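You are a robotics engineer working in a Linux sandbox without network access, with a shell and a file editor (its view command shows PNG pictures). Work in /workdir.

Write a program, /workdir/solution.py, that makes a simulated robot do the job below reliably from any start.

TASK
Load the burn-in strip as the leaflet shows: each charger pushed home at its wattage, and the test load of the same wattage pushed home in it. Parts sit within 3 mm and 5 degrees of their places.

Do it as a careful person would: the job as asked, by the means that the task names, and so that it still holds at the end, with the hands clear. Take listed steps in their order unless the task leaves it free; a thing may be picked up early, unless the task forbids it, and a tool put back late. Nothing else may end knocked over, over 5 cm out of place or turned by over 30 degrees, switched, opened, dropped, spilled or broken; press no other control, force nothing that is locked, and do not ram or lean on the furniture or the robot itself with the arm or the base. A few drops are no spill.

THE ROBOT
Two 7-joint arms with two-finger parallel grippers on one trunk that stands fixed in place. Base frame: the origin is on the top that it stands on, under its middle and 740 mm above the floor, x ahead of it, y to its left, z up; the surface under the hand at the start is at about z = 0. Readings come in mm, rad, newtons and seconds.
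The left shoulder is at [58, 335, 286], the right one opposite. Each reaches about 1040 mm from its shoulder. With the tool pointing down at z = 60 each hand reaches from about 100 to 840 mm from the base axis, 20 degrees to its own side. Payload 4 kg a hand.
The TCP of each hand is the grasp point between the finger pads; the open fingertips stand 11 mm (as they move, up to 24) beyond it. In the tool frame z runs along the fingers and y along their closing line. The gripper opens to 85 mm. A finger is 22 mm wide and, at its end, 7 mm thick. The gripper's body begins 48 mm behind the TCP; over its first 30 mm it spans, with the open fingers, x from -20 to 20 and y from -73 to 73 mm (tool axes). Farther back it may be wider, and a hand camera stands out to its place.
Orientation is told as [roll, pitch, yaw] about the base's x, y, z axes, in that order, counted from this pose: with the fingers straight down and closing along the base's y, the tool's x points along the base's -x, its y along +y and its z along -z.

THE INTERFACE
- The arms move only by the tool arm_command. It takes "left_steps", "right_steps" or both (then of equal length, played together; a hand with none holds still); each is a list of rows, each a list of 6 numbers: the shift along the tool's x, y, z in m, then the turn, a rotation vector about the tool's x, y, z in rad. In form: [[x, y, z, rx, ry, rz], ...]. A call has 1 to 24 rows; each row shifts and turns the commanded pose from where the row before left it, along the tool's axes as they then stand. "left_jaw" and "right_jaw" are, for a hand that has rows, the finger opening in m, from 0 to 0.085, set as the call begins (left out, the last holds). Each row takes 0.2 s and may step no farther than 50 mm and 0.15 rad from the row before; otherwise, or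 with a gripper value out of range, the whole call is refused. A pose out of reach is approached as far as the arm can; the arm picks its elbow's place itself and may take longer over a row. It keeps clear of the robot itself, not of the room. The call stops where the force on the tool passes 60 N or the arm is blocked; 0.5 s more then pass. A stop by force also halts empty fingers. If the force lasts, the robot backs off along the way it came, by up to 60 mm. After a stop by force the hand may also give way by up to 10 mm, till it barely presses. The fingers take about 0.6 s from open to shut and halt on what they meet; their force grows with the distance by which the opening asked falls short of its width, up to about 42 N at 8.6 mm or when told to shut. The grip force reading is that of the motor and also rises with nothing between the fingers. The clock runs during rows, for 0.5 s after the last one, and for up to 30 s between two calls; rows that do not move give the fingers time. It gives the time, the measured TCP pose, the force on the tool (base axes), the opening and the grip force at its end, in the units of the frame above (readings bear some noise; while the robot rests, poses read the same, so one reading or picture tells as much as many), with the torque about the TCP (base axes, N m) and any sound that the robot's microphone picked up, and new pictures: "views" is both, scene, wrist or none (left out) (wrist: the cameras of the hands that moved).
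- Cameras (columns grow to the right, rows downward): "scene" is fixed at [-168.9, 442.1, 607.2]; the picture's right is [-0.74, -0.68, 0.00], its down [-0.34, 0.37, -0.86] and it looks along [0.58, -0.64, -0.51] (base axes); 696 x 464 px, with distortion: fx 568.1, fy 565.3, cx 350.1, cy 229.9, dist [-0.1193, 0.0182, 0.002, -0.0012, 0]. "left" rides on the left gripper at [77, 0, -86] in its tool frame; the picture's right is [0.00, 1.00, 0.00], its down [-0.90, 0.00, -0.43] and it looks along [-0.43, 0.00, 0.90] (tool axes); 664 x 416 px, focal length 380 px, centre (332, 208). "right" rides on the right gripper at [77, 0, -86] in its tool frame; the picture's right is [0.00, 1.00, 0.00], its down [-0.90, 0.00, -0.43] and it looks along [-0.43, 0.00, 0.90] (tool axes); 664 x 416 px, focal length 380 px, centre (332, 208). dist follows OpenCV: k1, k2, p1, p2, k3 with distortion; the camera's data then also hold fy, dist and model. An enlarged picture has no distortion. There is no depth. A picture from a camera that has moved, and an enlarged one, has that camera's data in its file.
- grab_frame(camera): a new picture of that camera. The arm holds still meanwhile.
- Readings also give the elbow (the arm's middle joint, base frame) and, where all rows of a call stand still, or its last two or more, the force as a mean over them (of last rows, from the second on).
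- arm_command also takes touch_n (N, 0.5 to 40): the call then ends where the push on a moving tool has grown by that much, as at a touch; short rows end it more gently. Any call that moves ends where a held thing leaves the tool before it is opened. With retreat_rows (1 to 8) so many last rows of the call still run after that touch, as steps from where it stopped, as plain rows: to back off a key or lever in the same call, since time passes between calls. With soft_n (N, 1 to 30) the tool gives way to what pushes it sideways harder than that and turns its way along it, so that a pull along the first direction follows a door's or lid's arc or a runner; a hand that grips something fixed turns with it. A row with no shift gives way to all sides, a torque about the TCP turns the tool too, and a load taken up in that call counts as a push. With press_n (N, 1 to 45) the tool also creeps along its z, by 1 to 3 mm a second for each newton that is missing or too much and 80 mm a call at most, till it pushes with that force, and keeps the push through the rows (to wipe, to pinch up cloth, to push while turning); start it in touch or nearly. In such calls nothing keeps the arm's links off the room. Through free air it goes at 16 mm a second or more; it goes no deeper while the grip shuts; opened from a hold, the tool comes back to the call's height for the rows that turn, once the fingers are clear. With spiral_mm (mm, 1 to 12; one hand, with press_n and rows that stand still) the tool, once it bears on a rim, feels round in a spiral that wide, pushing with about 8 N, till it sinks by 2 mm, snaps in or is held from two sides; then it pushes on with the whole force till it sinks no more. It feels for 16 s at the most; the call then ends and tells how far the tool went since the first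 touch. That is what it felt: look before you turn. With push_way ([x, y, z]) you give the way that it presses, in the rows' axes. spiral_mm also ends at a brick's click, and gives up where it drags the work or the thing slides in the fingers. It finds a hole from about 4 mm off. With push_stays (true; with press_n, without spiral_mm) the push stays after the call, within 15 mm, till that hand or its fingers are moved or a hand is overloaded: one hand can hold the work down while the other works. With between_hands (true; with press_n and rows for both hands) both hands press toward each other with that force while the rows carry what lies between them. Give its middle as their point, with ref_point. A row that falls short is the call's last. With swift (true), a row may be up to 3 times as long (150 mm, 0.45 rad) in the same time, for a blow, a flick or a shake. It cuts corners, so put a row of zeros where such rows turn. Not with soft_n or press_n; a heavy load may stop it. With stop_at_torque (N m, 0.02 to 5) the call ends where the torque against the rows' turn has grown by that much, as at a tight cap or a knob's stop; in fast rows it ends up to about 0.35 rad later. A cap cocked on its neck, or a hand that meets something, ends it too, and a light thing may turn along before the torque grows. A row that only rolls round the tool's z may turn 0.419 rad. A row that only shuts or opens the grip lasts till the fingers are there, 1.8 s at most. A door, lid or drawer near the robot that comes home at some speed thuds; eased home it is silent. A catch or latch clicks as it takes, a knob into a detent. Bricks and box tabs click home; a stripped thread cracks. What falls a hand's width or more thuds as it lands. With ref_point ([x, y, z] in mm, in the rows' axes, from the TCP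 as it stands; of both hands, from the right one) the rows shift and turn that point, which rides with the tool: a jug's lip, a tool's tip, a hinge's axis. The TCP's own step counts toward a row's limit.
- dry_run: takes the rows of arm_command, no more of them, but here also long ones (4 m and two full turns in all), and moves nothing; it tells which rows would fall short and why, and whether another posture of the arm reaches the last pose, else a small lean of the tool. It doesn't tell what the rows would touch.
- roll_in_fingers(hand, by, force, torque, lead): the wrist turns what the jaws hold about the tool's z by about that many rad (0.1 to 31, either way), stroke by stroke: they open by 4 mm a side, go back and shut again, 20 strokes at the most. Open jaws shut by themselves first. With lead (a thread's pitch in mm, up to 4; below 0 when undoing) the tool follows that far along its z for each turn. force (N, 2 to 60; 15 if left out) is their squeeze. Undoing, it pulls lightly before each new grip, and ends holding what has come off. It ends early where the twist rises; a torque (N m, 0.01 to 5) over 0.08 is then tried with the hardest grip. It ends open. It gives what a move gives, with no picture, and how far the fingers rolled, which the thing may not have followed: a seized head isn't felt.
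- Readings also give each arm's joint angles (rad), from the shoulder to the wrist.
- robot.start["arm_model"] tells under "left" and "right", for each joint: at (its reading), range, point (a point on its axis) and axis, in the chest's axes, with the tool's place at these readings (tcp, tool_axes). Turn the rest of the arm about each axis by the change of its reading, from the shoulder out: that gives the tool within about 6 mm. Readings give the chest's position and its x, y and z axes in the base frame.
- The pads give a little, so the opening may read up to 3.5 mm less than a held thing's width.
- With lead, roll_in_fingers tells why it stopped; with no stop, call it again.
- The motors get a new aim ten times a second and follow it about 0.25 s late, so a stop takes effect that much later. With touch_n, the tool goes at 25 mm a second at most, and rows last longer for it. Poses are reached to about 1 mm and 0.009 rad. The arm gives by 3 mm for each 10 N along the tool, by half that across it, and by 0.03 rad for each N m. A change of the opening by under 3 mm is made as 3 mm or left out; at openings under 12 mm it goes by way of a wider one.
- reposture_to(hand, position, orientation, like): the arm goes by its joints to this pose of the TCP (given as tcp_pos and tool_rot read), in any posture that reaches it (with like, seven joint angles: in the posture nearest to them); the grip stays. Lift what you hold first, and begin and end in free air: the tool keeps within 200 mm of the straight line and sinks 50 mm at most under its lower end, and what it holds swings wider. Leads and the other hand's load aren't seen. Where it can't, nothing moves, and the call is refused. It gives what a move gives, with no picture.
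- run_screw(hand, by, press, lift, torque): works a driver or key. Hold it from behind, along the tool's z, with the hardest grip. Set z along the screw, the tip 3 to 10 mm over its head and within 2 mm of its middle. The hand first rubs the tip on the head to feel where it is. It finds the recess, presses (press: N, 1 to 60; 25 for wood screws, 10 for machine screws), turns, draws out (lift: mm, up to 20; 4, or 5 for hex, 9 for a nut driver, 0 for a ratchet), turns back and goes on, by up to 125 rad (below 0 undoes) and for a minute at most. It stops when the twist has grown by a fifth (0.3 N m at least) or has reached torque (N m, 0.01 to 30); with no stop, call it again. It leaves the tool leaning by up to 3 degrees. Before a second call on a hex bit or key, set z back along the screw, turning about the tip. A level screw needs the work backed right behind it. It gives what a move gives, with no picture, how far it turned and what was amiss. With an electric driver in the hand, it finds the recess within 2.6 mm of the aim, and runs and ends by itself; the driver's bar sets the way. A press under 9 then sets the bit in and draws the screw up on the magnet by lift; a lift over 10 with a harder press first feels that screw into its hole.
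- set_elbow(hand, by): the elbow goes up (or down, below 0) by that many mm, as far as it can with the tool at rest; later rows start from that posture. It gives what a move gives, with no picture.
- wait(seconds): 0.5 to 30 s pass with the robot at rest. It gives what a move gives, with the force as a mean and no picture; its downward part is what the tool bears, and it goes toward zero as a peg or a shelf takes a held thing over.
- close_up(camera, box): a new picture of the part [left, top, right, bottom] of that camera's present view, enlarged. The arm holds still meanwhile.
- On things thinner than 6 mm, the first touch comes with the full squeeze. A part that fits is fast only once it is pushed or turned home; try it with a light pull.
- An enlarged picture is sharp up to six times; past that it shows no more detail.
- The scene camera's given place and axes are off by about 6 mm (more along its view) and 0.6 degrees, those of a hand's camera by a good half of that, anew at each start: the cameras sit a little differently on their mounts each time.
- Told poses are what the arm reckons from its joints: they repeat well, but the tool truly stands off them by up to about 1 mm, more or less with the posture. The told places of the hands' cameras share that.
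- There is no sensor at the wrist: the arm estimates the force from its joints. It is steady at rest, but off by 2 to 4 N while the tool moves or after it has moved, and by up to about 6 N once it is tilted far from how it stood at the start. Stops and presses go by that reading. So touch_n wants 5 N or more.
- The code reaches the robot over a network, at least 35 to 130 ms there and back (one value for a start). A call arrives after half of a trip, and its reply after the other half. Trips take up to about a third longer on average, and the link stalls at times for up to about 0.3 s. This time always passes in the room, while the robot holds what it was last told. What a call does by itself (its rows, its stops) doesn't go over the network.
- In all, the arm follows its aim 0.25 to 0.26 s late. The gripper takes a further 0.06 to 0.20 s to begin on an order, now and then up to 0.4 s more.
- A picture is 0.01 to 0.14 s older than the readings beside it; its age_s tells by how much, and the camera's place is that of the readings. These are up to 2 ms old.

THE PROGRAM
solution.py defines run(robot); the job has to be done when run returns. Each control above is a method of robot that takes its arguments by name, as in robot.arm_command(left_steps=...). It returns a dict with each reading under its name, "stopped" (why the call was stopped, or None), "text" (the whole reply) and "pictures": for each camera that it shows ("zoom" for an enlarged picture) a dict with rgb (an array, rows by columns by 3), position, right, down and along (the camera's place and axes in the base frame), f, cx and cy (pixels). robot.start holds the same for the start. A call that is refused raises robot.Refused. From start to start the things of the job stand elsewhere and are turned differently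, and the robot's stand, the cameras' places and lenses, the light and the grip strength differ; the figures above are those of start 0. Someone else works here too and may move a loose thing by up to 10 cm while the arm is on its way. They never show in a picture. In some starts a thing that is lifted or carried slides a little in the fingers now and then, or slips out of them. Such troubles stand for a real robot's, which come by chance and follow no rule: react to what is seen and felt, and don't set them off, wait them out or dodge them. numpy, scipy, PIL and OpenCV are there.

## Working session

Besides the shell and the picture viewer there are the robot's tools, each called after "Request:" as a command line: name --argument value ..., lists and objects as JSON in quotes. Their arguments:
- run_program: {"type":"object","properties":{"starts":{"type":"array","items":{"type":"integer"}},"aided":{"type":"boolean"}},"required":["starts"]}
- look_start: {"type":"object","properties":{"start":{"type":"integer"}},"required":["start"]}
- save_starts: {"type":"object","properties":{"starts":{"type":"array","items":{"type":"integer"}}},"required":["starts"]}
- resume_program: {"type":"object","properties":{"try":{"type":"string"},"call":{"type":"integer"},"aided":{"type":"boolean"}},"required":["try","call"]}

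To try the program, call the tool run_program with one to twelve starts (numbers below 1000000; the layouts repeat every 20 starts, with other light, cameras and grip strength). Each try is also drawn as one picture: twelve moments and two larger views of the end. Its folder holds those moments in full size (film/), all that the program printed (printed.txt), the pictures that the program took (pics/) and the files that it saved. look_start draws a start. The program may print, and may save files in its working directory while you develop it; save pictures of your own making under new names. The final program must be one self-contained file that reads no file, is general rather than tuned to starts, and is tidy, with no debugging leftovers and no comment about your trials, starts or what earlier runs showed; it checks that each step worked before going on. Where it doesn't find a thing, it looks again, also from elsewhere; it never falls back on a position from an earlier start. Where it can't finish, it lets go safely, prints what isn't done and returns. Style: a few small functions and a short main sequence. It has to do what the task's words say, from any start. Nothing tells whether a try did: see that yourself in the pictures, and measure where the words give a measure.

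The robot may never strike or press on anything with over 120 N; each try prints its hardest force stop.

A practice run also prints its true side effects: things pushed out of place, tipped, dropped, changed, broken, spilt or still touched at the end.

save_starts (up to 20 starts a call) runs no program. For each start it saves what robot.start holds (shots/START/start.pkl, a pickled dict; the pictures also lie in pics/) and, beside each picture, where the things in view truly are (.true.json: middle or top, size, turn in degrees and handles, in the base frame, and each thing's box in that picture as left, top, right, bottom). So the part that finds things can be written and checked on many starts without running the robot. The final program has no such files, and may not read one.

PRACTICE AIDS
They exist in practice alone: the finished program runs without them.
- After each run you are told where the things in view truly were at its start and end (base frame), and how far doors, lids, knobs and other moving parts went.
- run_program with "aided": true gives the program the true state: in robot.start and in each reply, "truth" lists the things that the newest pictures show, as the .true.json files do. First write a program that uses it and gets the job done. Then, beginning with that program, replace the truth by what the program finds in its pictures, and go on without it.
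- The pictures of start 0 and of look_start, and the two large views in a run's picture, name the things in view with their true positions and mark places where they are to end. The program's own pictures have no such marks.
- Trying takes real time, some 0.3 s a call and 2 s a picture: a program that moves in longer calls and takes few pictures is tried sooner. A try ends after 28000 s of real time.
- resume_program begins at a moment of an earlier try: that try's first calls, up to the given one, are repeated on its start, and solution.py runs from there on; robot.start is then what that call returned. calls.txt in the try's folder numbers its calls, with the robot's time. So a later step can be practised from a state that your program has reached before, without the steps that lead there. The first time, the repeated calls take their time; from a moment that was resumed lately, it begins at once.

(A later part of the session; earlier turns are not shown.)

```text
go cmd [ 347.1 -220.3  200. ] err [-0.4 -0.2 -2.6] [-1. -0. -2.] F [0.4, -1.4, -0.9] o 37.5 0.1 None t 293.3 [ 0.1   0.37 -0.24  1.85 -0.01  1.23  2.84]

start 6: the program ran to its end; ended at 76 s after 68 calls; force stops 0; side effects: none; picture: runs/007_start6/film.png
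truly, at the start (base frame, mm): white charger middle [212.0, -155.0, 44.0], turned -90.0 degrees; gold test load middle [212.0, -354.0, 41.0], turned -90.0 degrees; black charger middle [212.0, 25.0, 44.0], turned -90.0 degrees; red test load middle [212.0, -522.0, 41.0], turned -90.0 degrees; blue charger middle [212.0, -215.0, 44.0], turned -90.0 degrees; silver test load middle [212.0, -298.0, 41.0], turned -90.0 degrees; pink charger middle [212.0, -95.0, 44.0], turned -90.0 degrees; purple test load middle [212.0, -466.0, 41.0], turned -90.0 degrees; green charger middle [212.0, -35.0, 44.0], turned -90.0 degrees; orange test load middle [212.0, -410.0, 41.0], turned -90.0 degrees; burn-in leaflet middle [517.0, -195.0, 133.0], turned -90.0 degrees; burn-in strip middle [338.0, -250.0, 33.0], turned -90.0 degrees; parts bin middle [575.0, -700.0, 63.0], turned -90.0 degrees; burn-in pallet middle [280.0, -250.0, 16.0], turned -90.0 degrees
truly, at the end (base frame, mm): white charger middle [212.0, -155.0, 44.0], turned -90.0 degrees; gold test load middle [212.0, -354.0, 41.0], turned -90.0 degrees; black charger middle [212.0, 25.0, 44.0], turned -90.0 degrees; red test load middle [212.0, -522.0, 41.0], turned -90.0 degrees; blue charger middle [212.0, -215.0, 44.0], turned -90.0 degrees; silver test load middle [212.0, -298.0, 41.0], turned -90.0 degrees; pink charger middle [212.0, -95.0, 44.0], turned -90.0 degrees; purple test load middle [212.0, -466.0, 41.0], turned -90.0 degrees; green charger middle [212.0, -35.0, 44.0], turned -90.0 degrees; orange test load middle [212.0, -410.0, 41.0], turned -90.0 degrees; blue t-shirt middle [257.0, 353.0, 44.0], its own corners (two of the hem, then the upper outer ends) [[163.0, 345.0, 3.0], [267.0, 371.0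, 2.0], [176.0, 228.0, 12.0], [189.0, 412.0, 1.0]], the middle of its top edge [366.0, 321.0, 4.0], 12% lying open; burn-in leaflet middle [517.0, -195.0, 133.0], turned -90.0 degrees
61.4] [-26.  -5. 759.] F [-0.6, 0.1, -1.7] o 0.0 33.3 None t 54.9 [ 1.81  0.8   2.81  2.04 -0.25  1.84 -2.93]
go cmd [212. -95. 215.] err [ -40.7 -195.1  237.5] [-24.  -4. 759.] F [-0.7, -0.1, -1.1] o 0.0 32.9 None t 56.2 [ 1.91  0.68  2.84  1.72 -0.21  2.05 -3.06]
go cmd [ 346. -310.  215.] err [ 69.7 -45.  241.1] [-23.  -5. 759.] F [0.0, 1.3, 0.6] o 0.0 33.6 None t 58.8 [ 0.9   0.65  2.05  1.3  -0.66  2.05 -3.06]
wait cmd [ 346. -310.  215.] err [ 70.4 -44.3 241.1] [-24.  -4. 759.] F [0.3, 1.2, 0.0] o 0.0 33.5 None t 60.3 [ 0.9   0.65  2.05  1.3  -0.66  2.05 -3.06]
EV lost pink {'name': 'pink charger', 'centre': [212.0, -95.0, 44.0], 'size': [30.0, 32.0, 58.0], 'yaw': -90.0, 'tilt': 0, 'foot_top_z': [15.0, 73.0]} [] tcp [ 416.4 -354.3  456.1]
go cmd [ 416.4 -354.3  215. ] err [ -0.8  -0.5 241.1] [-23.  -5. 759.] F [0.4, 1.7, -1.3] o 0.0 33.8 None t 62.0 [ 0.9   0.65  2.05  1.3  -0.66  2.05 -3.06]
===== green
go cmd [212. -35. 200.] err [ -86.2 -249.7  236. ] [-27.  -5. 761.] F [1.5, -0.3, -1.1] o 52.4 0.0 None t 64.3 [ 2.05  0.75  2.96  1.8  -0.13  2.05 -3.06]
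go cmd [212. -35. 126.] err [ -85.3 -250.4  260.8] [-27.  -5. 761.] F [1.7, 1.3, -0.7] o 52.4 0.1 None t 65.3 [ 1.98  0.81  2.96  1.97 -0.14  1.94 -2.98]
go cmd [212. -35.  71.] err [ -85.3 -250.4  316. ] [-27.  -5. 761.] F [1.7, 1.3, -0.7] o 52.4 0.1 None t 66.4 [ 1.98  0.81  2.96  1.97 -0.14  1.94 -2.98]
go cmd [212. -35.  71.] err [ -85.3 -250.4  316. ] [-27.  -5. 761.] F [1.7, 1.3, -0.7] o 0.0 35.1 None t 67.8 [ 1.98  0.81  2.96  1.97 -0.14  1.94 -2.98]
go cmd [212. -35.  96.] err [ -85.7 -249.7  316.2] [-29.  -6. 761.] F [0.4, 0.2, -1.2] o 0.0 35.4 None t 69.4 [ 1.85  0.81  2.98  1.88 -0.14  2.03 -2.84]
go cmd [212. -35. 215.] err [ -85.5 -249.3  221.9] [-27.  -3. 761.] F [0.2, -0.7, -1.1] o 0.0 35.3 None t 70.5 [ 2.05  0.74  2.96  1.8  -0.13  2.05 -3.06]
go cmd [ 346. -370.  215.] err [108.1 -64.8 230.9] [-29.  -6. 761.] F [0.3, 0.9, -1.2] o 0.0 35.3 None t 73.1 [ 0.6   0.58  1.74  1.19 -0.63  1.95 -3.06]
wait cmd [ 346. -370.  215.] err [107.9 -64.5 231. ] [-29.  -7. 761.] F [0.2, 1.0, -1.2] o 0.0 35.4 None t 74.6 [ 0.61  0.58  1.75  1.19 -0.63  1.95 -3.06]
EV lost green {'name': 'green charger', 'centre': [212.0, -35.0, 44.0], 'size': [30.0, 32.0, 58.0], 'yaw': -90.0, 'tilt': 0, 'foot_top_z': [15.0, 73.0]} [] tcp [ 453.9 -434.5  446. ]
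go cmd [ 453.9 -434.5  215. ] err [ 36.2   7.6 230.7] [-32.  -9. 763.] F [0.3, 1.3, -0.1] o 0.0 35.5 None t 75.6 [ 0.51  0.7   1.8   1.08 -0.8   2.05 -3.06]

start 7: the program ran to its end; ended at 328 s after 193 calls; force stops 0; side effects: none; picture: runs/007_start7/film.png
truly, at the start (base frame, mm): white charger middle [262.0, -55.0, 44.0], turned -90.0 degrees; gold test load middle [262.0, -254.0, 41.0], turned -90.0 degrees; black charger middle [262.0, 125.0, 44.0], turned -90.0 degrees; red test load middle [262.0, -422.0, 41.0], turned -90.0 degrees; blue charger middle [262.0, -115.0, 44.0], turned -90.0 degrees; silver test load middle [262.0, -198.0, 41.0], turned -90.0 degrees; pink charger middle [262.0, 5.0, 44.0], turned -90.0 degrees; purple test load middle [262.0, -366.0, 41.0], turned -90.0 degrees; green charger middle [262.0, 65.0, 44.0], turned -90.0 degrees; orange test load middle [262.0, -310.0, 41.0], turned -90.0 degrees; burn-in leaflet middle [589.0, -110.0, 133.0], turned -86.0 degrees; burn-in strip middle [388.0, -150.0, 33.0], turned -90.0 degrees; burn-in pallet middle [330.0, -150.0, 16.0], turned -90.0 degrees; blue t-shirt middle [306.0, 453.0, 44.0], its own corners (two of the hem, then the upper outer ends) [[213.0, 445.0, 3.0], [317.0, 471.0, 2.0], [226.0, 328.0, 12.0], [239.0, 512.0, 1.0]], the middle of its top edge [416.0, 422.0, 4.0], 12% lying open
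truly, at the end (base frame, mm): white charger middle [396.0, -29.0, 67.0], turned -89.0 degrees; gold test load middle [395.0, -33.0, 118.0], turned -89.0 degrees; black charger middle [397.0, -89.0, 71.0], turned -90.0 degrees; red test load middle [398.0, -93.0, 122.0], turned -90.0 degrees; blue charger middle [396.0, -150.0, 68.0], turned -89.0 degrees; silver test load middle [397.0, -149.0, 117.0], turned -89.0 degrees; pink charger middle [396.0, -209.0, 67.0], turned -89.0 degrees; purple test load middle [397.0, -210.0, 118.0], turned -89.0 degrees; green charger middle [396.0, -269.0, 67.0], turned -90.0 degrees; orange test load middle [396.0, -269.0, 113.0], turned -90.0 degrees; burn-in strip middle [388.0, -149.0, 33.0], turned -90.0 degrees; burn-in pallet middle [330.0, -150.0, 16.0], turned -90.0 degrees; burn-in leaflet middle [589.0, -110.0, 133.0], turned -86.0 degrees; blue t-shirt middle [306.0, 453.0, 44.0], its own corners (two of the hem, then the upper outer ends) [[213.0, 445.0, 3.0], [317.0, 471.0, 2.0], [226.0, 328.0, 12.0], [239.0, 512.0, 1.0]], the middle of its top edge [416.0, 422.0, 4.0], 12% lying open; parts bin middle [625.0, -600.0, 63.0], turned -90.0 degrees
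1.1  0.5 -0.4] [-2.  4.  2.] F [1.7, 1.5, -1.4] o 42.2 0.0 None t 308.6 [-0.61  0.09 -0.72  2.2   0.04  1.05  3.  ]
go cmd [ 262. -310.  119.] err [-0.3  0.8 -0.1] [-2.  4.  0.] F [0.0, 0.9, -1.4] o 42.2 0.1 None t 310.0 [-0.47  0.31 -0.67  2.35  0.24  0.74  2.76]
go cmd [ 262. -310.   64.] err [-0.2  0.5 -0.4] [0. 4. 0.] F [0.1, 1.7, -1.1] o 42.2 0.1 None t 311.4 [-0.33  0.48 -0.52  2.42  0.43  0.51  2.58]
go cmd [ 262. -310.   64.] err [-0.2  0.5 -0.4] [-2.  4.  0.] F [-0.1, 1.8, -1.1] o 23.9 49.7 None t 312.6 [-0.33  0.48 -0.52  2.43  0.43  0.51  2.58]
go cmd [ 262. -310.   89.] err [1.1 0.8 0.6] [0. 4. 0.] F [0.4, 1.2, -1.5] o 23.9 50.3 None t 314.0 [-0.41  0.41 -0.61  2.39  0.34  0.62  2.66]
go cmd [ 262. -310.  215.] err [0.2 1.2 0.8] [-2.  4.  0.] F [-0.1, 0.0, -1.9] o 23.9 49.4 None t 315.2 [-0.68  0.05 -0.77  2.17  0.02  1.12  3.03]
go cmd [ 396. -269.  215.] err [ 1.4  0.4 -0.3] [-2.  4.  2.] F [-0.2, 0.6, -1.3] o 23.9 50.1 None t 316.6 [-0.39  0.42 -0.75  1.79  0.24  1.22  2.7 ]
go cmd [ 396. -269.  215.] err [ 1.4  0.3 -0.5] [-2.  4.  0.] F [0.1, 0.6, -0.9] o 23.9 49.9 None t 317.4 [-0.39  0.42 -0.75  1.79  0.24  1.22  2.7 ]
go cmd [ 396. -269.  200.] err [ 1.2  0.4 -0.3] [-2.  4.  0.] F [1.1, 0.8, -0.8] o 23.9 49.8 None t 318.6 [-0.38  0.44 -0.74  1.82  0.25  1.18  2.69]
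held orange [ 0.8 -0.4  0.8] -90.0 0 23.9
go cmd [ 396.  -269.   159.2] err [ 0.8  0.2 -0.6] [-2.  4.  2.] F [0.0, 0.5, -0.1] o 23.9 49.7 None t 320.2 [-0.35  0.51 -0.71  1.88  0.3   1.06  2.64]
go cmd [ 396.  -269.   159.2] err [  0.1   0.1 -23.8] [-5. 10.  1.] F [-1.0, 0.6, 0.4] o 23.9 50.2 stopped in row 1 (right hand): it sank and bears again, or is held from two sides; the commanded pose is now the measured one t 324.9 [-0.33  0.55 -0.69  1.91  0.34  1.    2.62]
['the right tool went since the first touch: [-0.4, -0.2, -6.6]', 'heard: snap', 'stopped in row 1 (right hand): it sank and bears again, or is held from two sides; the commanded pose is now the measured one']
go cmd [ 396.1 -268.9  135.4] err [ 0.   0.  -0.2] [0. 0. 0.] F [-0.1, 0.5, -0.6] o 38.4 0.0 None t 325.9 [-0.33  0.55 -0.69  1.91  0.34  1.    2.62]
go cmd [ 396.1 -268.9  190.4] err [-0.1 -0.4  0.2] [0. 0. 0.] F [-0.1, 1.3, -1.3] o 38.4 0.1 None t 327.2 [-0.38  0.46 -0.74  1.83  0.27  1.16  2.67]
done orange [396.0, -269.0, 113.0] -90.0 0 [ 396. -269.   96.]
go cmd [ 396.1 -268.9  200. ] err [ 0.4  0.1 -0.2] [0. 0. 0.] F [-0.5, 0.9, -1.2] o 38.4 0.1 None t 328.1 [-0.38  0.45 -0.75  1.82  0.26  1.19  2.68]

start 8: the program ran to its end; ended at 291 s after 193 calls; force stops 0; side effects: none; picture: runs/007_start8/film.png
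truly, at the start (base frame, mm): white charger middle [262.0, 45.0, 44.0], turned -90.0 degrees; gold test load middle [262.0, -154.0, 41.0], turned -90.0 degrees; black charger middle [262.0, 225.0, 44.0], turned -90.0 degrees; red test load middle [262.0, -322.0, 41.0], turned -90.0 degrees; blue charger middle [262.0, -15.0, 44.0], turned -90.0 degrees; silver test load middle [262.0, -98.0, 41.0], turned -90.0 degrees; pink charger middle [262.0, 105.0, 44.0], turned -90.0 degrees; purple test load middle [262.0, -266.0, 41.0], turned -90.0 degrees; green charger middle [262.0, 165.0, 44.0], turned -90.0 degrees; orange test load middle [262.0, -210.0, 41.0], turned -90.0 degrees; burn-in strip middle [388.0, -50.0, 33.0], turned -90.0 degrees; burn-in pallet middle [330.0, -50.0, 16.0], turned -90.0 degrees; burn-in leaflet middle [590.0, -111.0, 133.0], turned -93.0 degrees; blue t-shirt middle [307.0, 553.0, 44.0], its own corners (two of the hem, then the upper outer ends) [[213.0, 545.0, 3.0], [317.0, 571.0, 2.0], [226.0, 428.0, 12.0], [239.0, 612.0, 1.0]], the middle of its top edge [416.0, 521.0, 4.0], 12% lying open
truly, at the end (base frame, mm): white charger middle [396.0, 70.0, 67.0], turned -90.0 degrees; gold test load middle [396.0, 70.0, 113.0], turned -90.0 degrees; black charger middle [396.0, 10.0, 67.0], turned -89.0 degrees; red test load middle [397.0, 10.0, 119.0], turned -89.0 degrees; blue charger middle [396.0, -50.0, 67.0], turned -90.0 degrees; silver test load middle [396.0, -50.0, 113.0], turned -90.0 degrees; pink charger middle [396.0, -110.0, 68.0], turned -89.0 degrees; purple test load middle [397.0, -112.0, 119.0], turned -89.0 degrees; green charger middle [396.0, -170.0, 67.0], turned -89.0 degrees; orange test load middle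 [396.0, -169.0, 113.0], turned -89.0 degrees; burn-in strip middle [388.0, -50.0, 33.0], turned -90.0 degrees; burn-in leaflet middle [590.0, -111.0, 133.0], turned -93.0 degrees; burn-in pallet middle [330.0, -50.0, 16.0], turned -90.0 degrees; blue t-shirt middle [307.0, 553.0, 44.0], its own corners (two of the hem, then the upper outer ends) [[213.0, 545.0, 3.0], [317.0, 571.0, 2.0], [226.0, 428.0, 12.0], [239.0, 612.0, 1.0]], the middle of its top edge [416.0, 521.0, 4.0], 12% lying open; parts bin middle [625.0, -500.0, 63.0], turned -90.0 degrees
[ 0.5 -0.7 -0.7] [ 5. -1.  4.] F [0.2, 0.1, -0.8] o 42.0 0.1 None t 264.1 [ 0.06  0.04 -0.42  2.22 -0.03  0.96  2.68]
go cmd [ 262. -210.  119.] err [-0.2 -1.1 -0.8] [ 5.  1. -0.] F [-0.3, -0.6, 0.5] o 42.0 0.1 None t 265.5 [ 0.13  0.25 -0.41  2.37  0.1   0.61  2.53]
go cmd [ 262. -210.   64.] err [-0.3 -0.4 -1. ] [5. 1. 2.] F [0.0, 0.5, 0.4] o 42.0 0.1 None t 267.0 [ 0.23  0.43 -0.31  2.44  0.23  0.37  2.4 ]
go cmd [ 262. -210.   64.] err [-0.2 -0.4 -0.9] [5. 1. 2.] F [0.2, 0.2, 0.3] o 24.1 51.2 None t 268.2 [ 0.23  0.43 -0.31  2.44  0.23  0.37  2.4 ]
go cmd [ 262. -210.   89.] err [ 0.  -1.  -0.3] [5. 1. 2.] F [0.3, 0.1, -0.6] o 24.1 51.1 None t 269.7 [ 0.17  0.35 -0.38  2.41  0.18  0.48  2.45]
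go cmd [ 262. -210.  215.] err [ 0.1 -0.8 -0.6] [ 5.  1. -0.] F [0.8, -0.2, 0.1] o 24.1 50.6 None t 270.9 [ 0.06  0.01 -0.42  2.18 -0.04  1.02  2.69]
go cmd [ 396. -170.  215.] err [ 0.3 -0.2 -0.6] [-2. -1.  0.] F [1.2, 0.1, -0.2] o 24.1 51.0 None t 272.3 [ 0.11  0.34 -0.39  1.8   0.1   1.1   2.6 ]
go cmd [ 396. -170.  215.] err [ 0.2 -0.2 -0.6] [ 0. -1.  0.] F [1.1, 0.2, 0.5] o 24.1 50.2 None t 273.2 [ 0.11  0.34 -0.39  1.8   0.1   1.1   2.6 ]
go cmd [ 396. -170.  200.] err [ 0.  -0.8 -0.6] [ 0. -1.  0.] F [1.0, 0.6, 0.1] o 24.1 50.6 None t 274.4 [ 0.12  0.35 -0.39  1.83  0.11  1.05  2.59]
held orange [ 0.  -0.2  1.1] -90.0 0 24.1
go cmd [ 396.  -170.   158.9] err [ 0.7 -0.5 -0.6] [ 0. -1.  0.] F [1.0, -1.7, 0.6] o 24.1 50.7 None t 276.1 [ 0.13  0.42 -0.38  1.9   0.15  0.92  2.56]
go cmd [ 396.  -170.   158.9] err [ -0.3   1.6 -23.7] [-35. -33.   9.] F [0.1, -1.2, 0.6] o 24.1 51.3 stopped in row 1 (right hand): it sank and bears again, or is held from two sides; the commanded pose is now the measured one t 288.0 [ 0.18  0.45 -0.37  1.94  0.22  0.84  2.48]
['the right tool went since the first touch: [-1.4, 1.9, -7.0]', 'heard: snap', 'stopped in row 1 (right hand): it sank and bears again, or is held from two sides; the commanded pose is now the measured one']
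go cmd [ 395.7 -168.4  135.2] err [ 0.   0.  -0.1] [0. 0. 0.] F [0.4, -0.8, 0.0] o 37.7 0.0 None t 289.0 [ 0.18  0.45 -0.37  1.94  0.22  0.84  2.48]
go cmd [ 395.7 -168.4  190.2] err [-0.5 -0.1  0.2] [ 0. -2.  0.] F [1.0, 0.3, 0.3] o 37.7 0.1 None t 290.4 [ 0.15  0.36 -0.4   1.86  0.17  1.01  2.52]
done orange [396.0, -169.0, 113.0] -89.0 2 [ 396. -170.   96.]
go cmd [ 395.7 -168.4  200. ] err [-0.8  0.  -0.3] [0. 0. 0.] F [0.4, -0.3, 0.3] o 37.7 0.0 None t 291.3 [ 0.14  0.35 -0.41  1.84  0.17  1.04  2.52]

start 9: the program ran to its end; ended at 313 s after 193 calls; force stops 0; side effects: none; picture: runs/007_start9/film.png
truly, at the start (base frame, mm): white charger middle [262.0, -55.0, 44.0], turned -90.0 degrees; gold test load middle [262.0, -254.0, 41.0], turned -90.0 degrees; black charger middle [262.0, 125.0, 44.0], turned -90.0 degrees; red test load middle [262.0, -422.0, 41.0], turned -90.0 degrees; blue charger middle [262.0, -115.0, 44.0], turned -90.0 degrees; silver test load middle [262.0, -198.0, 41.0], turned -90.0 degrees; pink charger middle [262.0, 5.0, 44.0], turned -90.0 degrees; purple test load middle [262.0, -366.0, 41.0], turned -90.0 degrees; green charger middle [262.0, 65.0, 44.0], turned -90.0 degrees; orange test load middle [262.0, -310.0, 41.0], turned -90.0 degrees; burn-in strip middle [388.0, -150.0, 33.0], turned -90.0 degrees; burn-in leaflet middle [613.0, -101.0, 133.0], turned -85.0 degrees; burn-in pallet middle [330.0, -150.0, 16.0], turned -90.0 degrees; blue t-shirt middle [306.0, 453.0, 44.0], its own corners (two of the hem, then the upper outer ends) [[213.0, 445.0, 3.0], [317.0, 471.0, 2.0], [226.0, 328.0, 12.0], [239.0, 512.0, 1.0]], the middle of its top edge [416.0, 422.0, 4.0], 12% lying open
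truly, at the end (base frame, mm): white charger middle [396.0, -30.0, 67.0], turned -89.0 degrees; gold test load middle [396.0, -33.0, 118.0], turned -89.0 degrees; black charger middle [396.0, -90.0, 67.0], turned -90.0 degrees; red test load middle [396.0, -89.0, 113.0], turned -90.0 degrees; blue charger middle [396.0, -150.0, 67.0], turned -89.0 degrees; silver test load middle [396.0, -150.0, 116.0], turned -89.0 degrees; pink charger middle [396.0, -210.0, 67.0], turned -90.0 degrees; purple test load middle [396.0, -210.0, 113.0], turned -90.0 degrees; green charger middle [397.0, -270.0, 67.0], turned -90.0 degrees; orange test load middle [398.0, -270.0, 113.0], turned -90.0 degrees; burn-in strip middle [388.0, -150.0, 33.0], turned -90.0 degrees; burn-in pallet middle [330.0, -150.0, 16.0], turned -90.0 degrees; burn-in leaflet middle [613.0, -101.0, 133.0], turned -85.0 degrees; blue t-shirt middle [306.0, 453.0, 44.0], its own corners (two of the hem, then the upper outer ends) [[213.0, 445.0, 3.0], [317.0, 471.0, 2.0], [226.0, 328.0, 12.0], [239.0, 512.0, 1.0]], the middle of its top edge [416.0, 422.0, 4.0], 12% lying open; parts bin middle [625.0, -600.0, 63.0], turned -90.0 degrees
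0.3] o 42.3 0.0 None t 291.4 [-0.53  0.06 -0.62  2.23  0.02  1.02  3.04]
go cmd [ 262. -310.  119.] err [ 4.8  0.1 -4.2] [ -4. -25.  -6.] F [-0.5, 0.8, 0.3] o 42.3 0.1 None t 292.9 [-0.4   0.3  -0.58  2.37  0.22  0.68  2.79]
go cmd [ 262. -310.   64.] err [ 5.5 -0.6 -4.5] [ -4. -25.  -6.] F [0.7, 1.3, -0.9] o 42.3 0.0 None t 294.4 [-0.26  0.47 -0.44  2.44  0.4   0.46  2.61]
go cmd [ 262. -310.   64.] err [ 5.5 -0.6 -4.5] [ -4. -25.  -6.] F [0.8, 2.4, -1.3] o 24.1 46.2 None t 295.6 [-0.26  0.47 -0.44  2.44  0.4   0.45  2.61]
go cmd [ 262. -310.   89.] err [ 5.7 -0.5 -3.6] [ -4. -25.  -6.] F [0.3, 1.7, 0.0] o 24.1 45.2 None t 297.3 [-0.34  0.39 -0.52  2.41  0.32  0.56  2.68]
go cmd [ 262. -310.  215.] err [ 2.7 -0.1 -3.6] [ -4. -25.  -6.] F [-0.3, 0.5, -1.1] o 24.1 45.5 None t 298.5 [-0.59  0.03 -0.67  2.2   0.01  1.08  3.05]
go cmd [ 396. -270.  215.] err [ 3.4 -1.3 -0.6] [ -5. -25.  -6.] F [-1.0, 1.6, -0.1] o 24.1 45.8 None t 299.9 [-0.35  0.38 -0.67  1.81  0.21  1.18  2.74]
go cmd [ 396. -270.  215.] err [ 3.1 -1.5 -0.9] [ -4. -25.  -6.] F [-1.0, 0.2, -1.0] o 24.1 45.6 None t 300.8 [-0.35  0.38 -0.67  1.82  0.21  1.18  2.74]
go cmd [ 396. -270.  200.] err [ 3.4 -1.2 -0.9] [ -4. -25.  -6.] F [0.4, 0.2, -0.5] o 24.1 45.9 None t 302.0 [-0.34  0.4  -0.66  1.84  0.22  1.14  2.72]
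EV held orange [-5.4  0.2  4.4] -90.0 1 24.1
go cmd [ 396.  -270.   155.6] err [ 4.6 -1.6 -0.9] [ -4. -25.  -6.] F [-0.8, 1.1, -0.6] o 24.1 45.7 None t 303.8 [-0.31  0.48 -0.63  1.91  0.28  1.01  2.68]
go cmd [ 396.  -270.   155.6] err [  7.5   0.2 -23.9] [ 2.  1. -3.] F [0.8, 1.8, 3.3] o 24.1 45.6 stopped in row 1 (right hand): it sank and bears again, or is held from two sides; the commanded pose is now the measured one t 309.3 [-0.29  0.55 -0.62  1.9   0.31  0.98  2.66]
['the right tool went since the first touch: [2.6, 1.3, -13.5]', 'heard: snap, snap', 'stopped in row 1 (right hand): it sank and bears again, or is held from two sides; the commanded pose is now the measured one']
go cmd [ 403.5 -269.8  131.7] err [ 0.   0.  -0.1] [0. 0. 0.] F [1.3, 1.6, 2.3] o 37.7 0.0 None t 310.3 [-0.29  0.55 -0.62  1.9   0.31  0.98  2.66]
go cmd [ 403.5 -269.8  186.7] err [ 0.2  0.2 -0.3] [0. 0. 0.] F [1.3, 2.8, -2.4] o 37.7 0.0 None t 311.7 [-0.33  0.46 -0.67  1.83  0.24  1.14  2.71]
done orange [398.0, -270.0, 113.0] -90.0 2 [ 396. -270.   96.]
go cmd [ 403.5 -269.8  200. ] err [-0.3  0.  -0.4] [0. 0. 0.] F [-0.1, 1.5, -1.0] o 37.7 0.0 None t 312.7 [-0.34  0.44 -0.68  1.8   0.23  1.18  2.72]

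start 10: the program ran to its end; ended at 306 s after 193 calls; force stops 0; side effects: none; picture: runs/007_start10/film.png
truly, at the start (base frame, mm): white charger middle [262.0, -55.0, 44.0], turned -90.0 degrees; gold test load middle [262.0, -254.0, 41.0], turned -90.0 degrees; black charger middle [262.0, 125.0, 44.0], turned -90.0 degrees; red test load middle [262.0, -422.0, 41.0], turned -90.0 degrees; blue charger middle [262.0, -115.0, 44.0], turned -90.0 degrees; silver test load middle [262.0, -198.0, 41.0], turned -90.0 degrees; pink charger middle [262.0, 5.0, 44.0], turned -90.0 degrees; purple test load middle [262.0, -366.0, 41.0], turned -90.0 degrees; green charger middle [262.0, 65.0, 44.0], turned -90.0 degrees; orange test load middle [262.0, -310.0, 41.0], turned -90.0 degrees; burn-in strip middle [388.0, -150.0, 33.0], turned -90.0 degrees; burn-in leaflet middle [605.0, -212.0, 133.0], turned -92.0 degrees; burn-in pallet middle [330.0, -150.0, 16.0], turned -90.0 degrees; blue t-shirt middle [306.0, 453.0, 44.0], its own corners (two of the hem, then the upper outer ends) [[213.0, 445.0, 3.0], [317.0, 471.0, 2.0], [226.0, 328.0, 12.0], [239.0, 512.0, 1.0]], the middle of its top edge [416.0, 422.0, 4.0], 12% lying open
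truly, at the end (base frame, mm): white charger middle [396.0, -30.0, 67.0], turned -89.0 degrees; gold test load middle [397.0, -34.0, 118.0], turned -89.0 degrees; black charger middle [396.0, -90.0, 67.0], turned -89.0 degrees; red test load middle [396.0, -90.0, 113.0], turned -90.0 degrees; blue charger middle [396.0, -150.0, 67.0], turned -90.0 degrees; silver test load middle [396.0, -150.0, 113.0], turned -90.0 degrees; pink charger middle [396.0, -210.0, 67.0], turned -90.0 degrees; purple test load middle [397.0, -210.0, 113.0], turned -90.0 degrees; green charger middle [396.0, -270.0, 67.0], turned -90.0 degrees; orange test load middle [396.0, -270.0, 113.0], turned -90.0 degrees; burn-in strip middle [388.0, -150.0, 33.0], turned -90.0 degrees; burn-in leaflet middle [605.0, -212.0, 133.0], turned -92.0 degrees; burn-in pallet middle [330.0, -150.0, 16.0], turned -90.0 degrees; blue t-shirt middle [306.0, 453.0, 44.0], its own corners (two of the hem, then the upper outer ends) [[213.0, 445.0, 3.0], [317.0, 471.0, 2.0], [226.0, 328.0, 12.0], [239.0, 512.0, 1.0]], the middle of its top edge [416.0, 422.0, 4.0], 12% lying open; parts bin middle [625.0, -600.0, 63.0], turned -90.0 degrees
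] err [ 0.7 -0.3 -0.5] [ 2. -1. -0.] F [2.3, 0.4, 1.0] o 42.3 0.0 None t 281.5 [-0.52  0.07 -0.62  2.21  0.03  1.05  3.03]
go cmd [ 262. -310.  119.] err [-0.2  0.5 -0.3] [ 0.  1. -2.] F [0.5, 0.2, 0.4] o 42.3 0.1 None t 282.9 [-0.41  0.3  -0.58  2.36  0.2   0.72  2.81]
go cmd [ 262. -310.   64.] err [-0.4  0.  -0.3] [ 0.  3. -2.] F [1.1, 0.9, 1.4] o 42.3 0.1 None t 284.5 [-0.28  0.47 -0.46  2.43  0.37  0.5   2.64]
go cmd [ 262. -310.   64.] err [-0.4 -0.1 -0.3] [ 0.  1. -2.] F [0.8, 0.3, 1.4] o 24.0 42.3 None t 286.0 [-0.28  0.47 -0.46  2.43  0.37  0.5   2.64]
go cmd [ 262. -310.   89.] err [0.4 0.1 0.2] [ 0.  1. -2.] F [0.8, 1.5, -1.3] o 24.0 43.0 None t 287.6 [-0.36  0.39 -0.54  2.4   0.3   0.6   2.71]
go cmd [ 262. -310.  215.] err [ 0.8 -0.1  0.4] [ 0.  1. -2.] F [0.9, 0.2, -0.7] o 24.0 43.0 None t 289.1 [-0.58  0.04 -0.67  2.17  0.01  1.12  3.05]
go cmd [ 396. -270.  215.] err [ 1.   0.5 -1.1] [ 0.  4. -2.] F [-0.3, 0.6, -0.1] o 24.0 42.6 None t 290.5 [-0.34  0.4  -0.66  1.8   0.2   1.21  2.74]
go cmd [ 396. -270.  215.] err [ 0.2  0.3 -0.8] [ 0.  1. -2.] F [-0.6, -0.3, 0.0] o 24.0 43.0 None t 291.5 [-0.34  0.39 -0.67  1.8   0.2   1.21  2.74]
go cmd [ 396. -270.  200.] err [0.5 0.2 0. ] [ 0.  1. -2.] F [0.2, 1.0, 0.9] o 24.0 42.6 None t 292.7 [-0.33  0.42 -0.66  1.82  0.21  1.17  2.73]
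held orange [ 0.5 -1.2  0.5] -90.0 0 24.0
go cmd [ 396.  -270.   159.5] err [ 0.4 -0.1 -0.2] [ 0.  1. -2.] F [-0.6, 0.2, 1.3] o 24.0 42.8 None t 294.5 [-0.31  0.48 -0.64  1.89  0.26  1.05  2.69]
go cmd [ 396.  -270.   159.5] err [ -0.5   1.2 -23.8] [ 0.  1. -2.] F [0.6, -0.2, 3.0] o 24.0 42.8 stopped in row 1 (right hand): it sank and bears again, or is held from two sides; the commanded pose is now the measured one t 302.5 [-0.29  0.52 -0.62  1.92  0.3   0.98  2.66]
['the right tool went since the first touch: [-0.4, 0.6, -7.4]', 'heard: snap', 'stopped in row 1 (right hand): it sank and bears again, or is held from two sides; the commanded pose is now the measured one']
go cmd [ 395.5 -268.8  135.7] err [ 0.1 -0.1  0. ] [0. 0. 0.] F [0.9, -0.3, 2.0] o 37.6 0.0 None t 303.7 [-0.29  0.52 -0.62  1.92  0.3   0.98  2.66]
go cmd [ 395.5 -268.8  190.7] err [0.2 0.1 0.1] [0. 0. 0.] F [0.5, -0.1, -1.0] o 37.6 0.1 None t 305.2 [-0.34  0.43 -0.67  1.84  0.23  1.14  2.71]
done orange [396.0, -270.0, 113.0] -90.0 0 [ 396. -270.   96.]
go cmd [ 395.5 -268.8  200. ] err [0.1 0.4 0.4] [0. 0. 0.] F [-0.2, 0.4, -0.5] o 37.6 0.0 None t 306.1 [-0.34  0.42 -0.68  1.83  0.22  1.17  2.72]

start 11: the program ran to its end; ended at 69 s after 68 calls; force stops 0; side effects: none; picture: runs/007_start11/film.png
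truly, at the start (base frame, mm): white charger middle [212.0, -105.0, 44.0], turned -90.0 degrees; gold test load middle [212.0, -304.0, 41.0], turned -90.0 degrees; black charger middle [212.0, 75.0, 44.0], turned -90.0 degrees; red test load middle [212.0, -472.0, 41.0], turned -90.0 degrees; blue charger middle [212.0, -165.0, 44.0], turned -90.0 degrees; silver test load middle [212.0, -248.0, 41.0], turned -90.0 degrees; pink charger middle [212.0, -45.0, 44.0], turned -90.0 degrees; purple test load middle [212.0, -416.0, 41.0], turned -90.0 degrees; green charger middle [212.0, 15.0, 44.0], turned -90.0 degrees; orange test load middle [212.0, -360.0, 41.0], turned -90.0 degrees; burn-in leaflet middle [530.0, -219.0, 133.0], turned -94.0 degrees; burn-in strip middle [338.0, -200.0, 33.0], turned -90.0 degrees; parts bin middle [575.0, -650.0, 63.0], turned -90.0 degrees; burn-in pallet middle [280.0, -200.0, 16.0], turned -90.0 degrees
truly, at the end (base frame, mm): white charger middle [212.0, -105.0, 44.0], turned -90.0 degrees; gold test load middle [212.0, -304.0, 41.0], turned -90.0 degrees; black charger middle [212.0, 75.0, 44.0], turned -90.0 degrees; red test load middle [212.0, -472.0, 41.0], turned -90.0 degrees; blue charger middle [212.0, -165.0, 44.0], turned -90.0 degrees; silver test load middle [212.0, -248.0, 41.0], turned -90.0 degrees; pink charger middle [212.0, -45.0, 44.0], turned -90.0 degrees; purple test load middle [212.0, -416.0, 41.0], turned -90.0 degrees; green charger middle [212.0, 15.0, 44.0], turned -90.0 degrees; orange test load middle [212.0, -360.0, 41.0], turned -90.0 degrees; blue t-shirt middle [257.0, 403.0, 44.0], its own corners (two of the hem, then the upper outer ends) [[163.0, 395.0, 3.0], [267.0, 421.0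, 2.0], [176.0, 278.0, 12.0], [189.0, 462.0, 1.0]], the middle of its top edge [366.0, 371.0, 4.0], 12% lying open; burn-in leaflet middle [530.0, -219.0, 133.0], turned -94.0 degrees
 [ -8. -10. 887.] F [-0.3, 0.0, -0.4] o 0.0 28.7 None t 50.4 [ 1.88  0.79  2.71  2.11 -0.31  1.75 -2.94]
go cmd [212. -45. 215.] err [ -24.3 -230.1  232.6] [ -5.  -8. 887.] F [0.1, -0.4, 0.6] o 0.0 29.0 None t 51.6 [ 1.88  0.68  2.78  1.72 -0.27  2.05 -2.98]
go cmd [ 346. -260.  215.] err [ 82.1 -46.6 232.6] [ -5.  -8. 887.] F [0.6, -0.5, 0.3] o 0.0 29.6 None t 53.5 [ 0.98  0.67  2.01  1.29 -0.7   2.06 -3.07]
wait cmd [ 346. -260.  215.] err [ 81.9 -46.3 232.6] [ -8. -13. 888.] F [0.6, 0.1, 0.6] o 0.0 28.4 None t 55.1 [ 0.99  0.67  2.02  1.3  -0.7   2.05 -3.06]
EV lost pink {'name': 'pink charger', 'centre': [212.0, -45.0, 44.0], 'size': [30.0, 32.0, 58.0], 'yaw': -90.0, 'tilt': 0, 'foot_top_z': [15.0, 73.0]} [] tcp [ 427.9 -306.3  447.6]
go cmd [ 427.9 -306.3  215. ] err [  3.2   0.5 231.6] [ -7. -14. 897.] F [0.0, 0.3, -0.4] o 0.0 28.8 None t 56.0 [ 0.98  0.67  2.01  1.29 -0.7   2.05 -3.06]
===== green
go cmd [212.  15. 200.] err [-112.3 -293.1  226.7] [-14. -17. 897.] F [-0.8, -1.6, -0.3] o 52.4 0.1 None t 58.4 [ 2.26  0.77  3.03  1.84 -0.1   2.05 -3.06]
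go cmd [212.  15. 126.] err [-112.  -293.6  282.4] [-14. -15. 897.] F [-0.2, -1.2, -0.1] o 52.4 0.0 None t 59.1 [ 2.24  0.79  3.02  1.91 -0.1   2.01 -3.04]
go cmd [212.  15.  71.] err [-112.1 -293.5  337.4] [-14. -15. 897.] F [-0.3, -1.1, 0.1] o 52.4 0.0 None t 60.0 [ 2.24  0.79  3.02  1.91 -0.1   2.01 -3.04]
go cmd [212.  15.  71.] err [-112.1 -293.5  337.4] [-14. -15. 897.] F [-0.3, -1.1, 0.0] o 0.0 30.1 None t 61.2 [ 2.24  0.79  3.02  1.91 -0.1   2.01 -3.04]
go cmd [212.  15.  96.] err [-111.6 -294.   331.2] [-14. -15. 897.] F [1.6, 0.2, -0.5] o 0.0 29.6 None t 62.6 [ 2.25  0.77  3.02  1.84 -0.1   2.05 -3.06]
go cmd [212.  15. 215.] err [-111.7 -294.   213.2] [-14. -15. 897.] F [1.7, 0.1, -0.7] o 0.0 29.5 None t 63.4 [ 2.25  0.77  3.02  1.83 -0.1   2.05 -3.06]
go cmd [ 346. -320.  215.] err [ 99.4 -64.7 220.5] [-12. -14. 897.] F [-0.6, -0.5, 0.9] o 0.0 29.1 None t 66.0 [ 0.81  0.53  1.74  1.28 -0.56  1.89 -3.06]
wait cmd [ 346. -320.  215.] err [ 99.3 -64.5 220.4] [-14. -15. 897.] F [-0.5, -0.5, 0.8] o 0.0 29.6 None t 67.5 [ 0.81  0.53  1.74  1.29 -0.56  1.88 -3.06]
EV lost green {'name': 'green charger', 'centre': [212.0, 15.0, 44.0], 'size': [30.0, 32.0, 58.0], 'yaw': -90.0, 'tilt': 0, 'foot_top_z': [15.0, 73.0]} [] tcp [ 445.3 -384.5  435.4]
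go cmd [ 445.3 -384.5  215. ] err [ 64.2  21.3 219.6] [-16. -16. 895.] F [-0.5, -0.7, 1.1] o 0.0 29.9 None t 68.7 [ 0.62  0.73  1.8   1.08 -0.84  2.06 -3.07]

start 12: the program ran to its end; ended at 275 s after 193 calls; force stops 0; side effects: none; picture: runs/007_start12/film.png
truly, at the start (base frame, mm): white charger middle [262.0, 45.0, 44.0], turned -90.0 degrees; gold test load middle [262.0, -154.0, 41.0], turned -90.0 degrees; black charger middle [262.0, 225.0, 44.0], turned -90.0 degrees; red test load middle [262.0, -322.0, 41.0], turned -90.0 degrees; blue charger middle [262.0, -15.0, 44.0], turned -90.0 degrees; silver test load middle [262.0, -98.0, 41.0], turned -90.0 degrees; pink charger middle [262.0, 105.0, 44.0], turned -90.0 degrees; purple test load middle [262.0, -266.0, 41.0], turned -90.0 degrees; green charger middle [262.0, 165.0, 44.0], turned -90.0 degrees; orange test load middle [262.0, -210.0, 41.0], turned -90.0 degrees; burn-in strip middle [388.0, -50.0, 33.0], turned -90.0 degrees; burn-in pallet middle [330.0, -50.0, 16.0], turned -90.0 degrees; blue t-shirt middle [307.0, 553.0, 44.0], its own corners (two of the hem, then the upper outer ends) [[213.0, 545.0, 3.0], [317.0, 571.0, 2.0], [226.0, 428.0, 12.0], [239.0, 612.0, 1.0]], the middle of its top edge [416.0, 521.0, 4.0], 12% lying open; burn-in leaflet middle [618.0, -76.0, 133.0], turned -94.0 degrees
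truly, at the end (base frame, mm): white charger middle [396.0, 70.0, 67.0], turned -90.0 degrees; gold test load middle [396.0, 70.0, 113.0], turned -90.0 degrees; black charger middle [396.0, 10.0, 72.0], turned -90.0 degrees; red test load middle [397.0, 11.0, 117.0], turned -90.0 degrees; blue charger middle [396.0, -50.0, 67.0], turned -90.0 degrees; silver test load middle [396.0, -50.0, 113.0], turned -90.0 degrees; pink charger middle [396.0, -110.0, 68.0], turned -89.0 degrees; purple test load middle [396.0, -112.0, 119.0], turned -89.0 degrees; green charger middle [396.0, -170.0, 67.0], turned -90.0 degrees; orange test load middle [396.0, -170.0, 113.0], turned -90.0 degrees; burn-in strip middle [388.0, -50.0, 33.0], turned -90.0 degrees; burn-in pallet middle [330.0, -50.0, 16.0], turned -90.0 degrees; burn-in leaflet middle [618.0, -76.0, 133.0], turned -94.0 degrees; blue t-shirt middle [307.0, 553.0, 44.0], its own corners (two of the hem, then the upper outer ends) [[213.0, 545.0, 3.0], [317.0, 571.0, 2.0], [226.0, 428.0, 12.0], [239.0, 612.0, 1.0]], the middle of its top edge [416.0, 521.0, 4.0], 12% lying open; parts bin middle [625.0, -500.0, 63.0], turned -90.0 degrees
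F [2.9, -0.4, -0.2] o 42.0 0.1 None t 253.4 [ 0.06  0.04 -0.44  2.22 -0.02  0.95  2.66]
go cmd [ 262. -210.  119.] err [-0.1 -0.2 -0.9] [-0. -4. -2.] F [0.8, -0.9, 0.9] o 42.0 0.0 None t 254.8 [ 0.13  0.25 -0.42  2.37  0.11  0.61  2.51]
go cmd [ 262. -210.   64.] err [ 0.   0.  -0.5] [-0. -0. -2.] F [1.5, 1.3, 0.2] o 42.0 0.0 None t 256.2 [ 0.25  0.42 -0.29  2.44  0.22  0.37  2.41]
go cmd [ 262. -210.   64.] err [ 0.   0.  -0.5] [ 0. -0.  0.] F [1.4, 1.5, 0.3] o 24.0 49.7 None t 257.8 [ 0.25  0.42 -0.29  2.44  0.22  0.37  2.41]
go cmd [ 262. -210.   89.] err [ 0.4  0.  -0.7] [ 0. -0.  0.] F [1.3, 0.4, -0.9] o 24.0 50.2 None t 259.4 [ 0.19  0.35 -0.36  2.41  0.17  0.48  2.45]
go cmd [ 262. -210.  215.] err [-0.2 -0.3 -0.4] [ 2. -0. -2.] F [2.7, 0.0, 0.0] o 24.0 49.9 None t 260.6 [ 0.03  0.01 -0.45  2.18 -0.04  1.02  2.68]
go cmd [ 396. -170.  215.] err [ 0.   0.  -0.1] [ 0. -0.  0.] F [0.4, 0.2, -0.1] o 24.0 49.9 None t 262.7 [ 0.11  0.33 -0.39  1.8   0.1   1.1   2.6 ]
go cmd [ 396. -170.  215.] err [ 0.  -0.1 -0.2] [ 0. -0.  0.] F [0.6, 0.1, -0.1] o 24.0 49.6 None t 263.5 [ 0.11  0.33 -0.39  1.8   0.1   1.1   2.6 ]
go cmd [ 396. -170.  200.] err [-0.1 -0.6  0.3] [-0. -0. -2.] F [0.1, 0.3, 0.1] o 24.0 49.7 None t 265.4 [ 0.12  0.35 -0.39  1.83  0.11  1.05  2.59]
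held orange [0.1 0.6 0.2] -90.0 0 24.0
go cmd [ 396.  -170.   159.8] err [ 0.8 -0.4 -0.1] [ 0. -0.  0.] F [1.6, 0.3, 0.3] o 24.0 49.7 None t 267.1 [ 0.13  0.42 -0.38  1.9   0.14  0.93  2.56]
go cmd [ 396.  -170.   159.8] err [  0.6   0.  -24.2] [-2.  8.  2.] F [0.1, -0.6, 2.4] o 24.0 49.6 stopped in row 1 (right hand): it sank and bears again, or is held from two sides; the commanded pose is now the measured one t 272.0 [ 0.14  0.47 -0.38  1.92  0.17  0.87  2.54]
['the right tool went since the first touch: [-0.2, 0.1, -7.9]', 'head pan, tilt: [0.024, 0.949]', 'heard: snap', 'stopped in row 1 (right hand): it sank and bears again, or is held from two sides; the commanded pose is now the measured one']
go cmd [ 396.6 -170.   135.6] err [ 0.   0.  -0.1] [0. 0. 0.] F [0.7, -0.4, 1.0] o 37.6 0.0 None t 273.0 [ 0.14  0.47 -0.38  1.92  0.17  0.87  2.54]
go cmd [ 396.6 -170.   190.6] err [0.2 0.1 0.2] [0. 0. 0.] F [1.7, -0.7, 0.2] o 37.6 0.0 None t 274.3 [ 0.1   0.38 -0.41  1.84  0.13  1.04  2.58]
done orange [396.0, -170.0, 113.0] -90.0 0 [ 396. -170.   96.]
go cmd [ 396.6 -170.   200. ] err [-0.1  0.   0. ] [0. 0. 0.] F [0.9, 0.8, -0.2] o 37.6 0.1 None t 275.2 [ 0.1   0.36 -0.42  1.82  0.12  1.06  2.58]
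```

```bash
cd /workdir; for s in 1 2 3 4 5 7 8 9 10 12; do echo "## $s"; grep -E '^EV' runs/007_start$s/printed.txt | grep -v 'moved pallet' | sed -e "s/'the right tool went since the first touch: //; s/, 'size'.*'yaw'/ yaw/; s/{'name': '[a-z ]*', 'centre'://; s/, 'foot_top_z.*}//; s/, 'head pan.*//; s/, 'stops so.*//" | cut -c4-130 | tr '\n' '|'; echo; grep -B1 -h '^go.*left the tool' runs/007_start$s/printed.txt | sed -e 's/\[[^]]*\] F.*stopped in/ /; s/\[[^]]*\] F.*//; s/(right hand).*//' | tr '\n' '|'; echo; done; head -8 runs/007_start6/printed.txt | cut -c1-250; head -8 runs/007_start11/printed.txt | cut -c1-250
```

```text
## 1
held white [-0.5  0.5 -4.5] -90.0 0 31.9|no snap black [[-0.1, -0.2, -6.7]']|held red [-0.8 -0.4  3.8] -90.0 0 24.0|no snap red [[2.3, -1.7, -3.8]']|lost blue  [274.0, -132.0, 47.0] yaw: -24.0, 'tilt': 90 [] tcp [ 395.8 -200.2  215.1]|lost pink  [375.0, 0.0, 28.0] yaw: -56.0, 'tilt': 90 [] tcp [ 395.5 -259.1  215.2]|no snap orange [[0.4, 0.3, -1.4]']|
go cmd [ 262. -165.   96.] err [ 1.7 -5.8 -3.8] |go cmd [ 262. -165.  215.] err [ 0.7 -3.5 -3.9]   row 3 |--|go cmd [262. -45.  96.] err [ 0.1  0.1 -0.1] |go cmd [262. -45. 215.] err [-0.5  0.1 -0.4]   row 3 |
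## 2
lost white  [-3.0, -127.0, 15.0] yaw: 32.0, 'tilt': 90 [] tcp [396.  -30.1 215.2]|lost pink  [259.0, -39.0, 46.0] yaw: -177.0, 'tilt': 90 [] tcp [ 395.9 -209.1  214.9]|
go cmd [262. -55.  96.] err [0.3 0.4 0.4] |go cmd [262. -55. 215.] err [-0.4 -0.3 -0.2]   row 3 |--|go cmd [262.   5.  96.] err [-0.2  0.3  0.2] |go cmd [262.   5. 215.] err [ 0.1 -0.1  0.3]   row 3 |
## 3
no snap gold [[-0.1, 0.4, -1.8]']|held black [-0.3  1.9  4.9] -90.0 0 31.8|no snap red [[2.8, -0.9, -1.6]']|held blue [ 1.  3. -4.] -90.0 0 31.8|held pink [ 0.3 -0.1 -3.7] -90.0 0 31.8|

## 4
no snap gold [[0.6, -1.1, -2.1]']|held black [0.  6.4 7.7] -90.0 0 32.0|held red [ 0.6  0.4 -2.3] -90.0 1 24.0|no snap red [[1.8, -0.5, -1.2]']|held blue [0.7 4.2 3.3] -90.0 1 32.0|no snap silver [[0.9, -0.1, -0.7]']|held pink [0.  3.4 5.4] -90.0 0 32.0|held green [-0.3  0.4 -3.2] -90.0 0 32.0|lost orange  [262.0, -211.0, 41.0] yaw: -90.0, 'tilt': 0 [] tcp [ 396.1 -170.   214.9]|
go cmd [ 262. -210.   89.] err [0.7 0.1 0.2] |go cmd [ 262. -210.  215.] err [  0.4   0.4 -21.9]   row 3 |
## 5
no snap white [[0.3, 0.3, -6.3]']|held gold [0.3 0.3 4. ] -90.0 0 24.0|lost black  [212.0, 176.0, 44.0] yaw: -90.0, 'tilt': 0 ['stops so far: 1, the hardest at 60 N'] tcp [345.6 -40.1 214.3]|no snap silver [[3.0, 1.9, -1.3]'|held pink [-0.9 -4.7  1.4] -91.0 1 32.0|no snap pink [[-0.6, 0.4, 0.0]'|held purple [-2.4  1.1  3.3] -89.0 0 24.0|no snap purple [[0.0, -0.6, 0.1]'|held green [-0.4  2.9  4.6] -90.0 0 32.0|no snap orange [[0.4, -0.3, -2.1]'|

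## 7
no snap gold [[-0.6, 0.6, -1.8]']|held black [0.2 1.3 2.9] -90.0 0 31.9|no snap black [[0.8, 0.2, -6.0]']|held red [-3.   0.3  2. ] -90.0 0 23.9|no snap red [[0.9, 1.4, -3.0]']|held blue [0.4 2.2 3.7] -90.0 0 31.9|no snap silver [[0.4, -1.6, -1.9]']|held pink [-0.2  2.1  3.4] -90.0 0 31.9|held purple [ 0.6 -0.3 -1.9] -90.0 0 23.9|no snap purple [[1.1, 0.0, -1.9]']|held green [-0.5  2.6  2.7] -90.0 6 31.9|

## 8
held gold [ 0.4  0.2 -4.1] -90.0 0 24.1|held red [ 0.1  0.4 -3.2] -90.0 0 24.1|no snap red [[0.4, 0.9, -1.9]']|held blue [-0.4  1.7  4.6] -90.0 0 31.9|no snap purple [[0.4, -3.8, -1.5]']|held green [-0.5  9.9 12.5] -90.0 0 31.9|

## 9
no snap gold [[-1.0, 1.2, -2.1]']|held black [0.  1.6 2.6] -90.0 0 31.9|no snap silver [[1.4, 1.9, -2.7]']|held pink [-0.5 -0.5  3.2] -90.0 0 31.9|no snap green [[1.5, -0.4, -6.5]']|held orange [-5.4  0.2  4.4] -90.0 1 24.1|

## 10
no snap gold [[0.9, -0.6, -1.7]']|held black [1.  4.7 6.7] -90.0 0 32.0|

## 12
no snap black [[0.8, -0.4, -7.8]'|no snap purple [[-0.8, -4.1, -1.1]'|held green [-0.1 10.5  9.4] -90.0 0 32.0|

go cmd [350. 450. 330.] err [-0.1  0.1 -0.1] [-3. -2. -0.] F [0.8, -0.8, 0.2] o 85.1 0.1 None t 4.7 [-1.63  0.39 -1.66  1.74  0.39  1.44  3.06]
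go cmd [ 300. -150.  330.] err [ 0.5 -0.2 -0.2] [0. 0. 0.] F [-0.2, 0.6, -0.4] o 85.1 0.1 None t 8.9 [ 1.79  0.76  2.15  1.83 -0.63  1.75 -2.76]
===== white
go cmd [ 212. -155.  200.] err [42.3  1.3 61.4] [ 24.  15. 744.] F [-1.1, 0.1, 1.1] o 52.4 0.1 None t 10.9 [ 1.58  1.24  2.48  2.08 -0.72  2.05 -3.06]
go cmd [ 212. -155.  126.] err [39.6  2.6 61.4] [ 24.  17. 744.] F [0.2, -0.4, -0.1] o 52.1 0.0 None t 13.1 [ 1.57  1.38  2.4   2.25 -0.83  2.   -3.02]
go cmd [ 212. -155.   71.] err [38.3  3.2 61.5] [ 23.  21. 746.] F [-0.7, 0.2, -0.2] o 52.4 0.0 None t 14.5 [ 1.6   1.45  2.26  2.35 -0.95  1.92 -3.05]
go cmd [ 212. -155.   71.] err [38.3  3.1 61.2] [ 23.  21. 746.] F [-0.6, 0.2, -0.2] o 0.0 37.4 None t 15.7 [ 1.6   1.45  2.26  2.35 -0.95  1.92 -3.05]
go cmd [ 212. -155.   96.] err [39.1  3.  61.4] [ 23.  21. 746.] F [-0.6, -1.3, -1.1] o 0.0 37.7 None t 17.2 [ 1.6   1.4   2.31  2.31 -0.9   1.92 -3.06]
go cmd [350. 450. 330.] err [-0.1 -0.1 -0.1] [0. 0. 1.] F [-0.7, -0.3, 0.9] o 85.1 0.0 None t 5.0 [-1.61  0.44 -1.7   1.74  0.44  1.47  2.99]
go cmd [ 300. -150.  330.] err [-0.5 -0.5  0.2] [-3. -4. -0.] F [0.3, -0.4, 0.3] o 85.1 0.1 None t 7.2 [ 1.85  0.7   2.11  1.83 -0.59  1.69 -2.84]
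===== white
go cmd [ 212. -105.  200.] err [ 48.7 -26.1  72.5] [ -0.  -5. 882.] F [-1.1, -0.1, 0.6] o 51.9 0.2 None t 9.1 [ 1.62  1.18  2.42  2.02 -0.77  2.05 -3.06]
go cmd [ 212. -105.  126.] err [ 48.9 -26.4  71.9] [  3.  -2. 876.] F [2.0, -0.8, 1.4] o 51.9 0.0 None t 10.5 [ 1.61  1.32  2.33  2.18 -0.88  1.98 -3.01]
go cmd [ 212. -105.   71.] err [ 49.3 -26.8  72.4] [  3.  -2. 876.] F [1.3, -1.7, -0.2] o 51.9 0.0 None t 11.9 [ 1.63  1.37  2.19  2.29 -0.99  1.88 -3.03]
go cmd [ 212. -105.   71.] err [ 49.2 -26.8  72.5] [  3.  -2. 876.] F [1.4, -1.7, -0.2] o 0.0 30.9 None t 13.1 [ 1.63  1.37  2.19  2.29 -0.99  1.88 -3.03]
go cmd [ 212. -105.   96.] err [ 48.9 -26.3  72.8] [  3.  -2. 876.] F [0.1, -0.5, 0.4] o 0.0 31.0 None t 14.6 [ 1.64  1.32  2.23  2.24 -0.94  1.89 -3.04]
```

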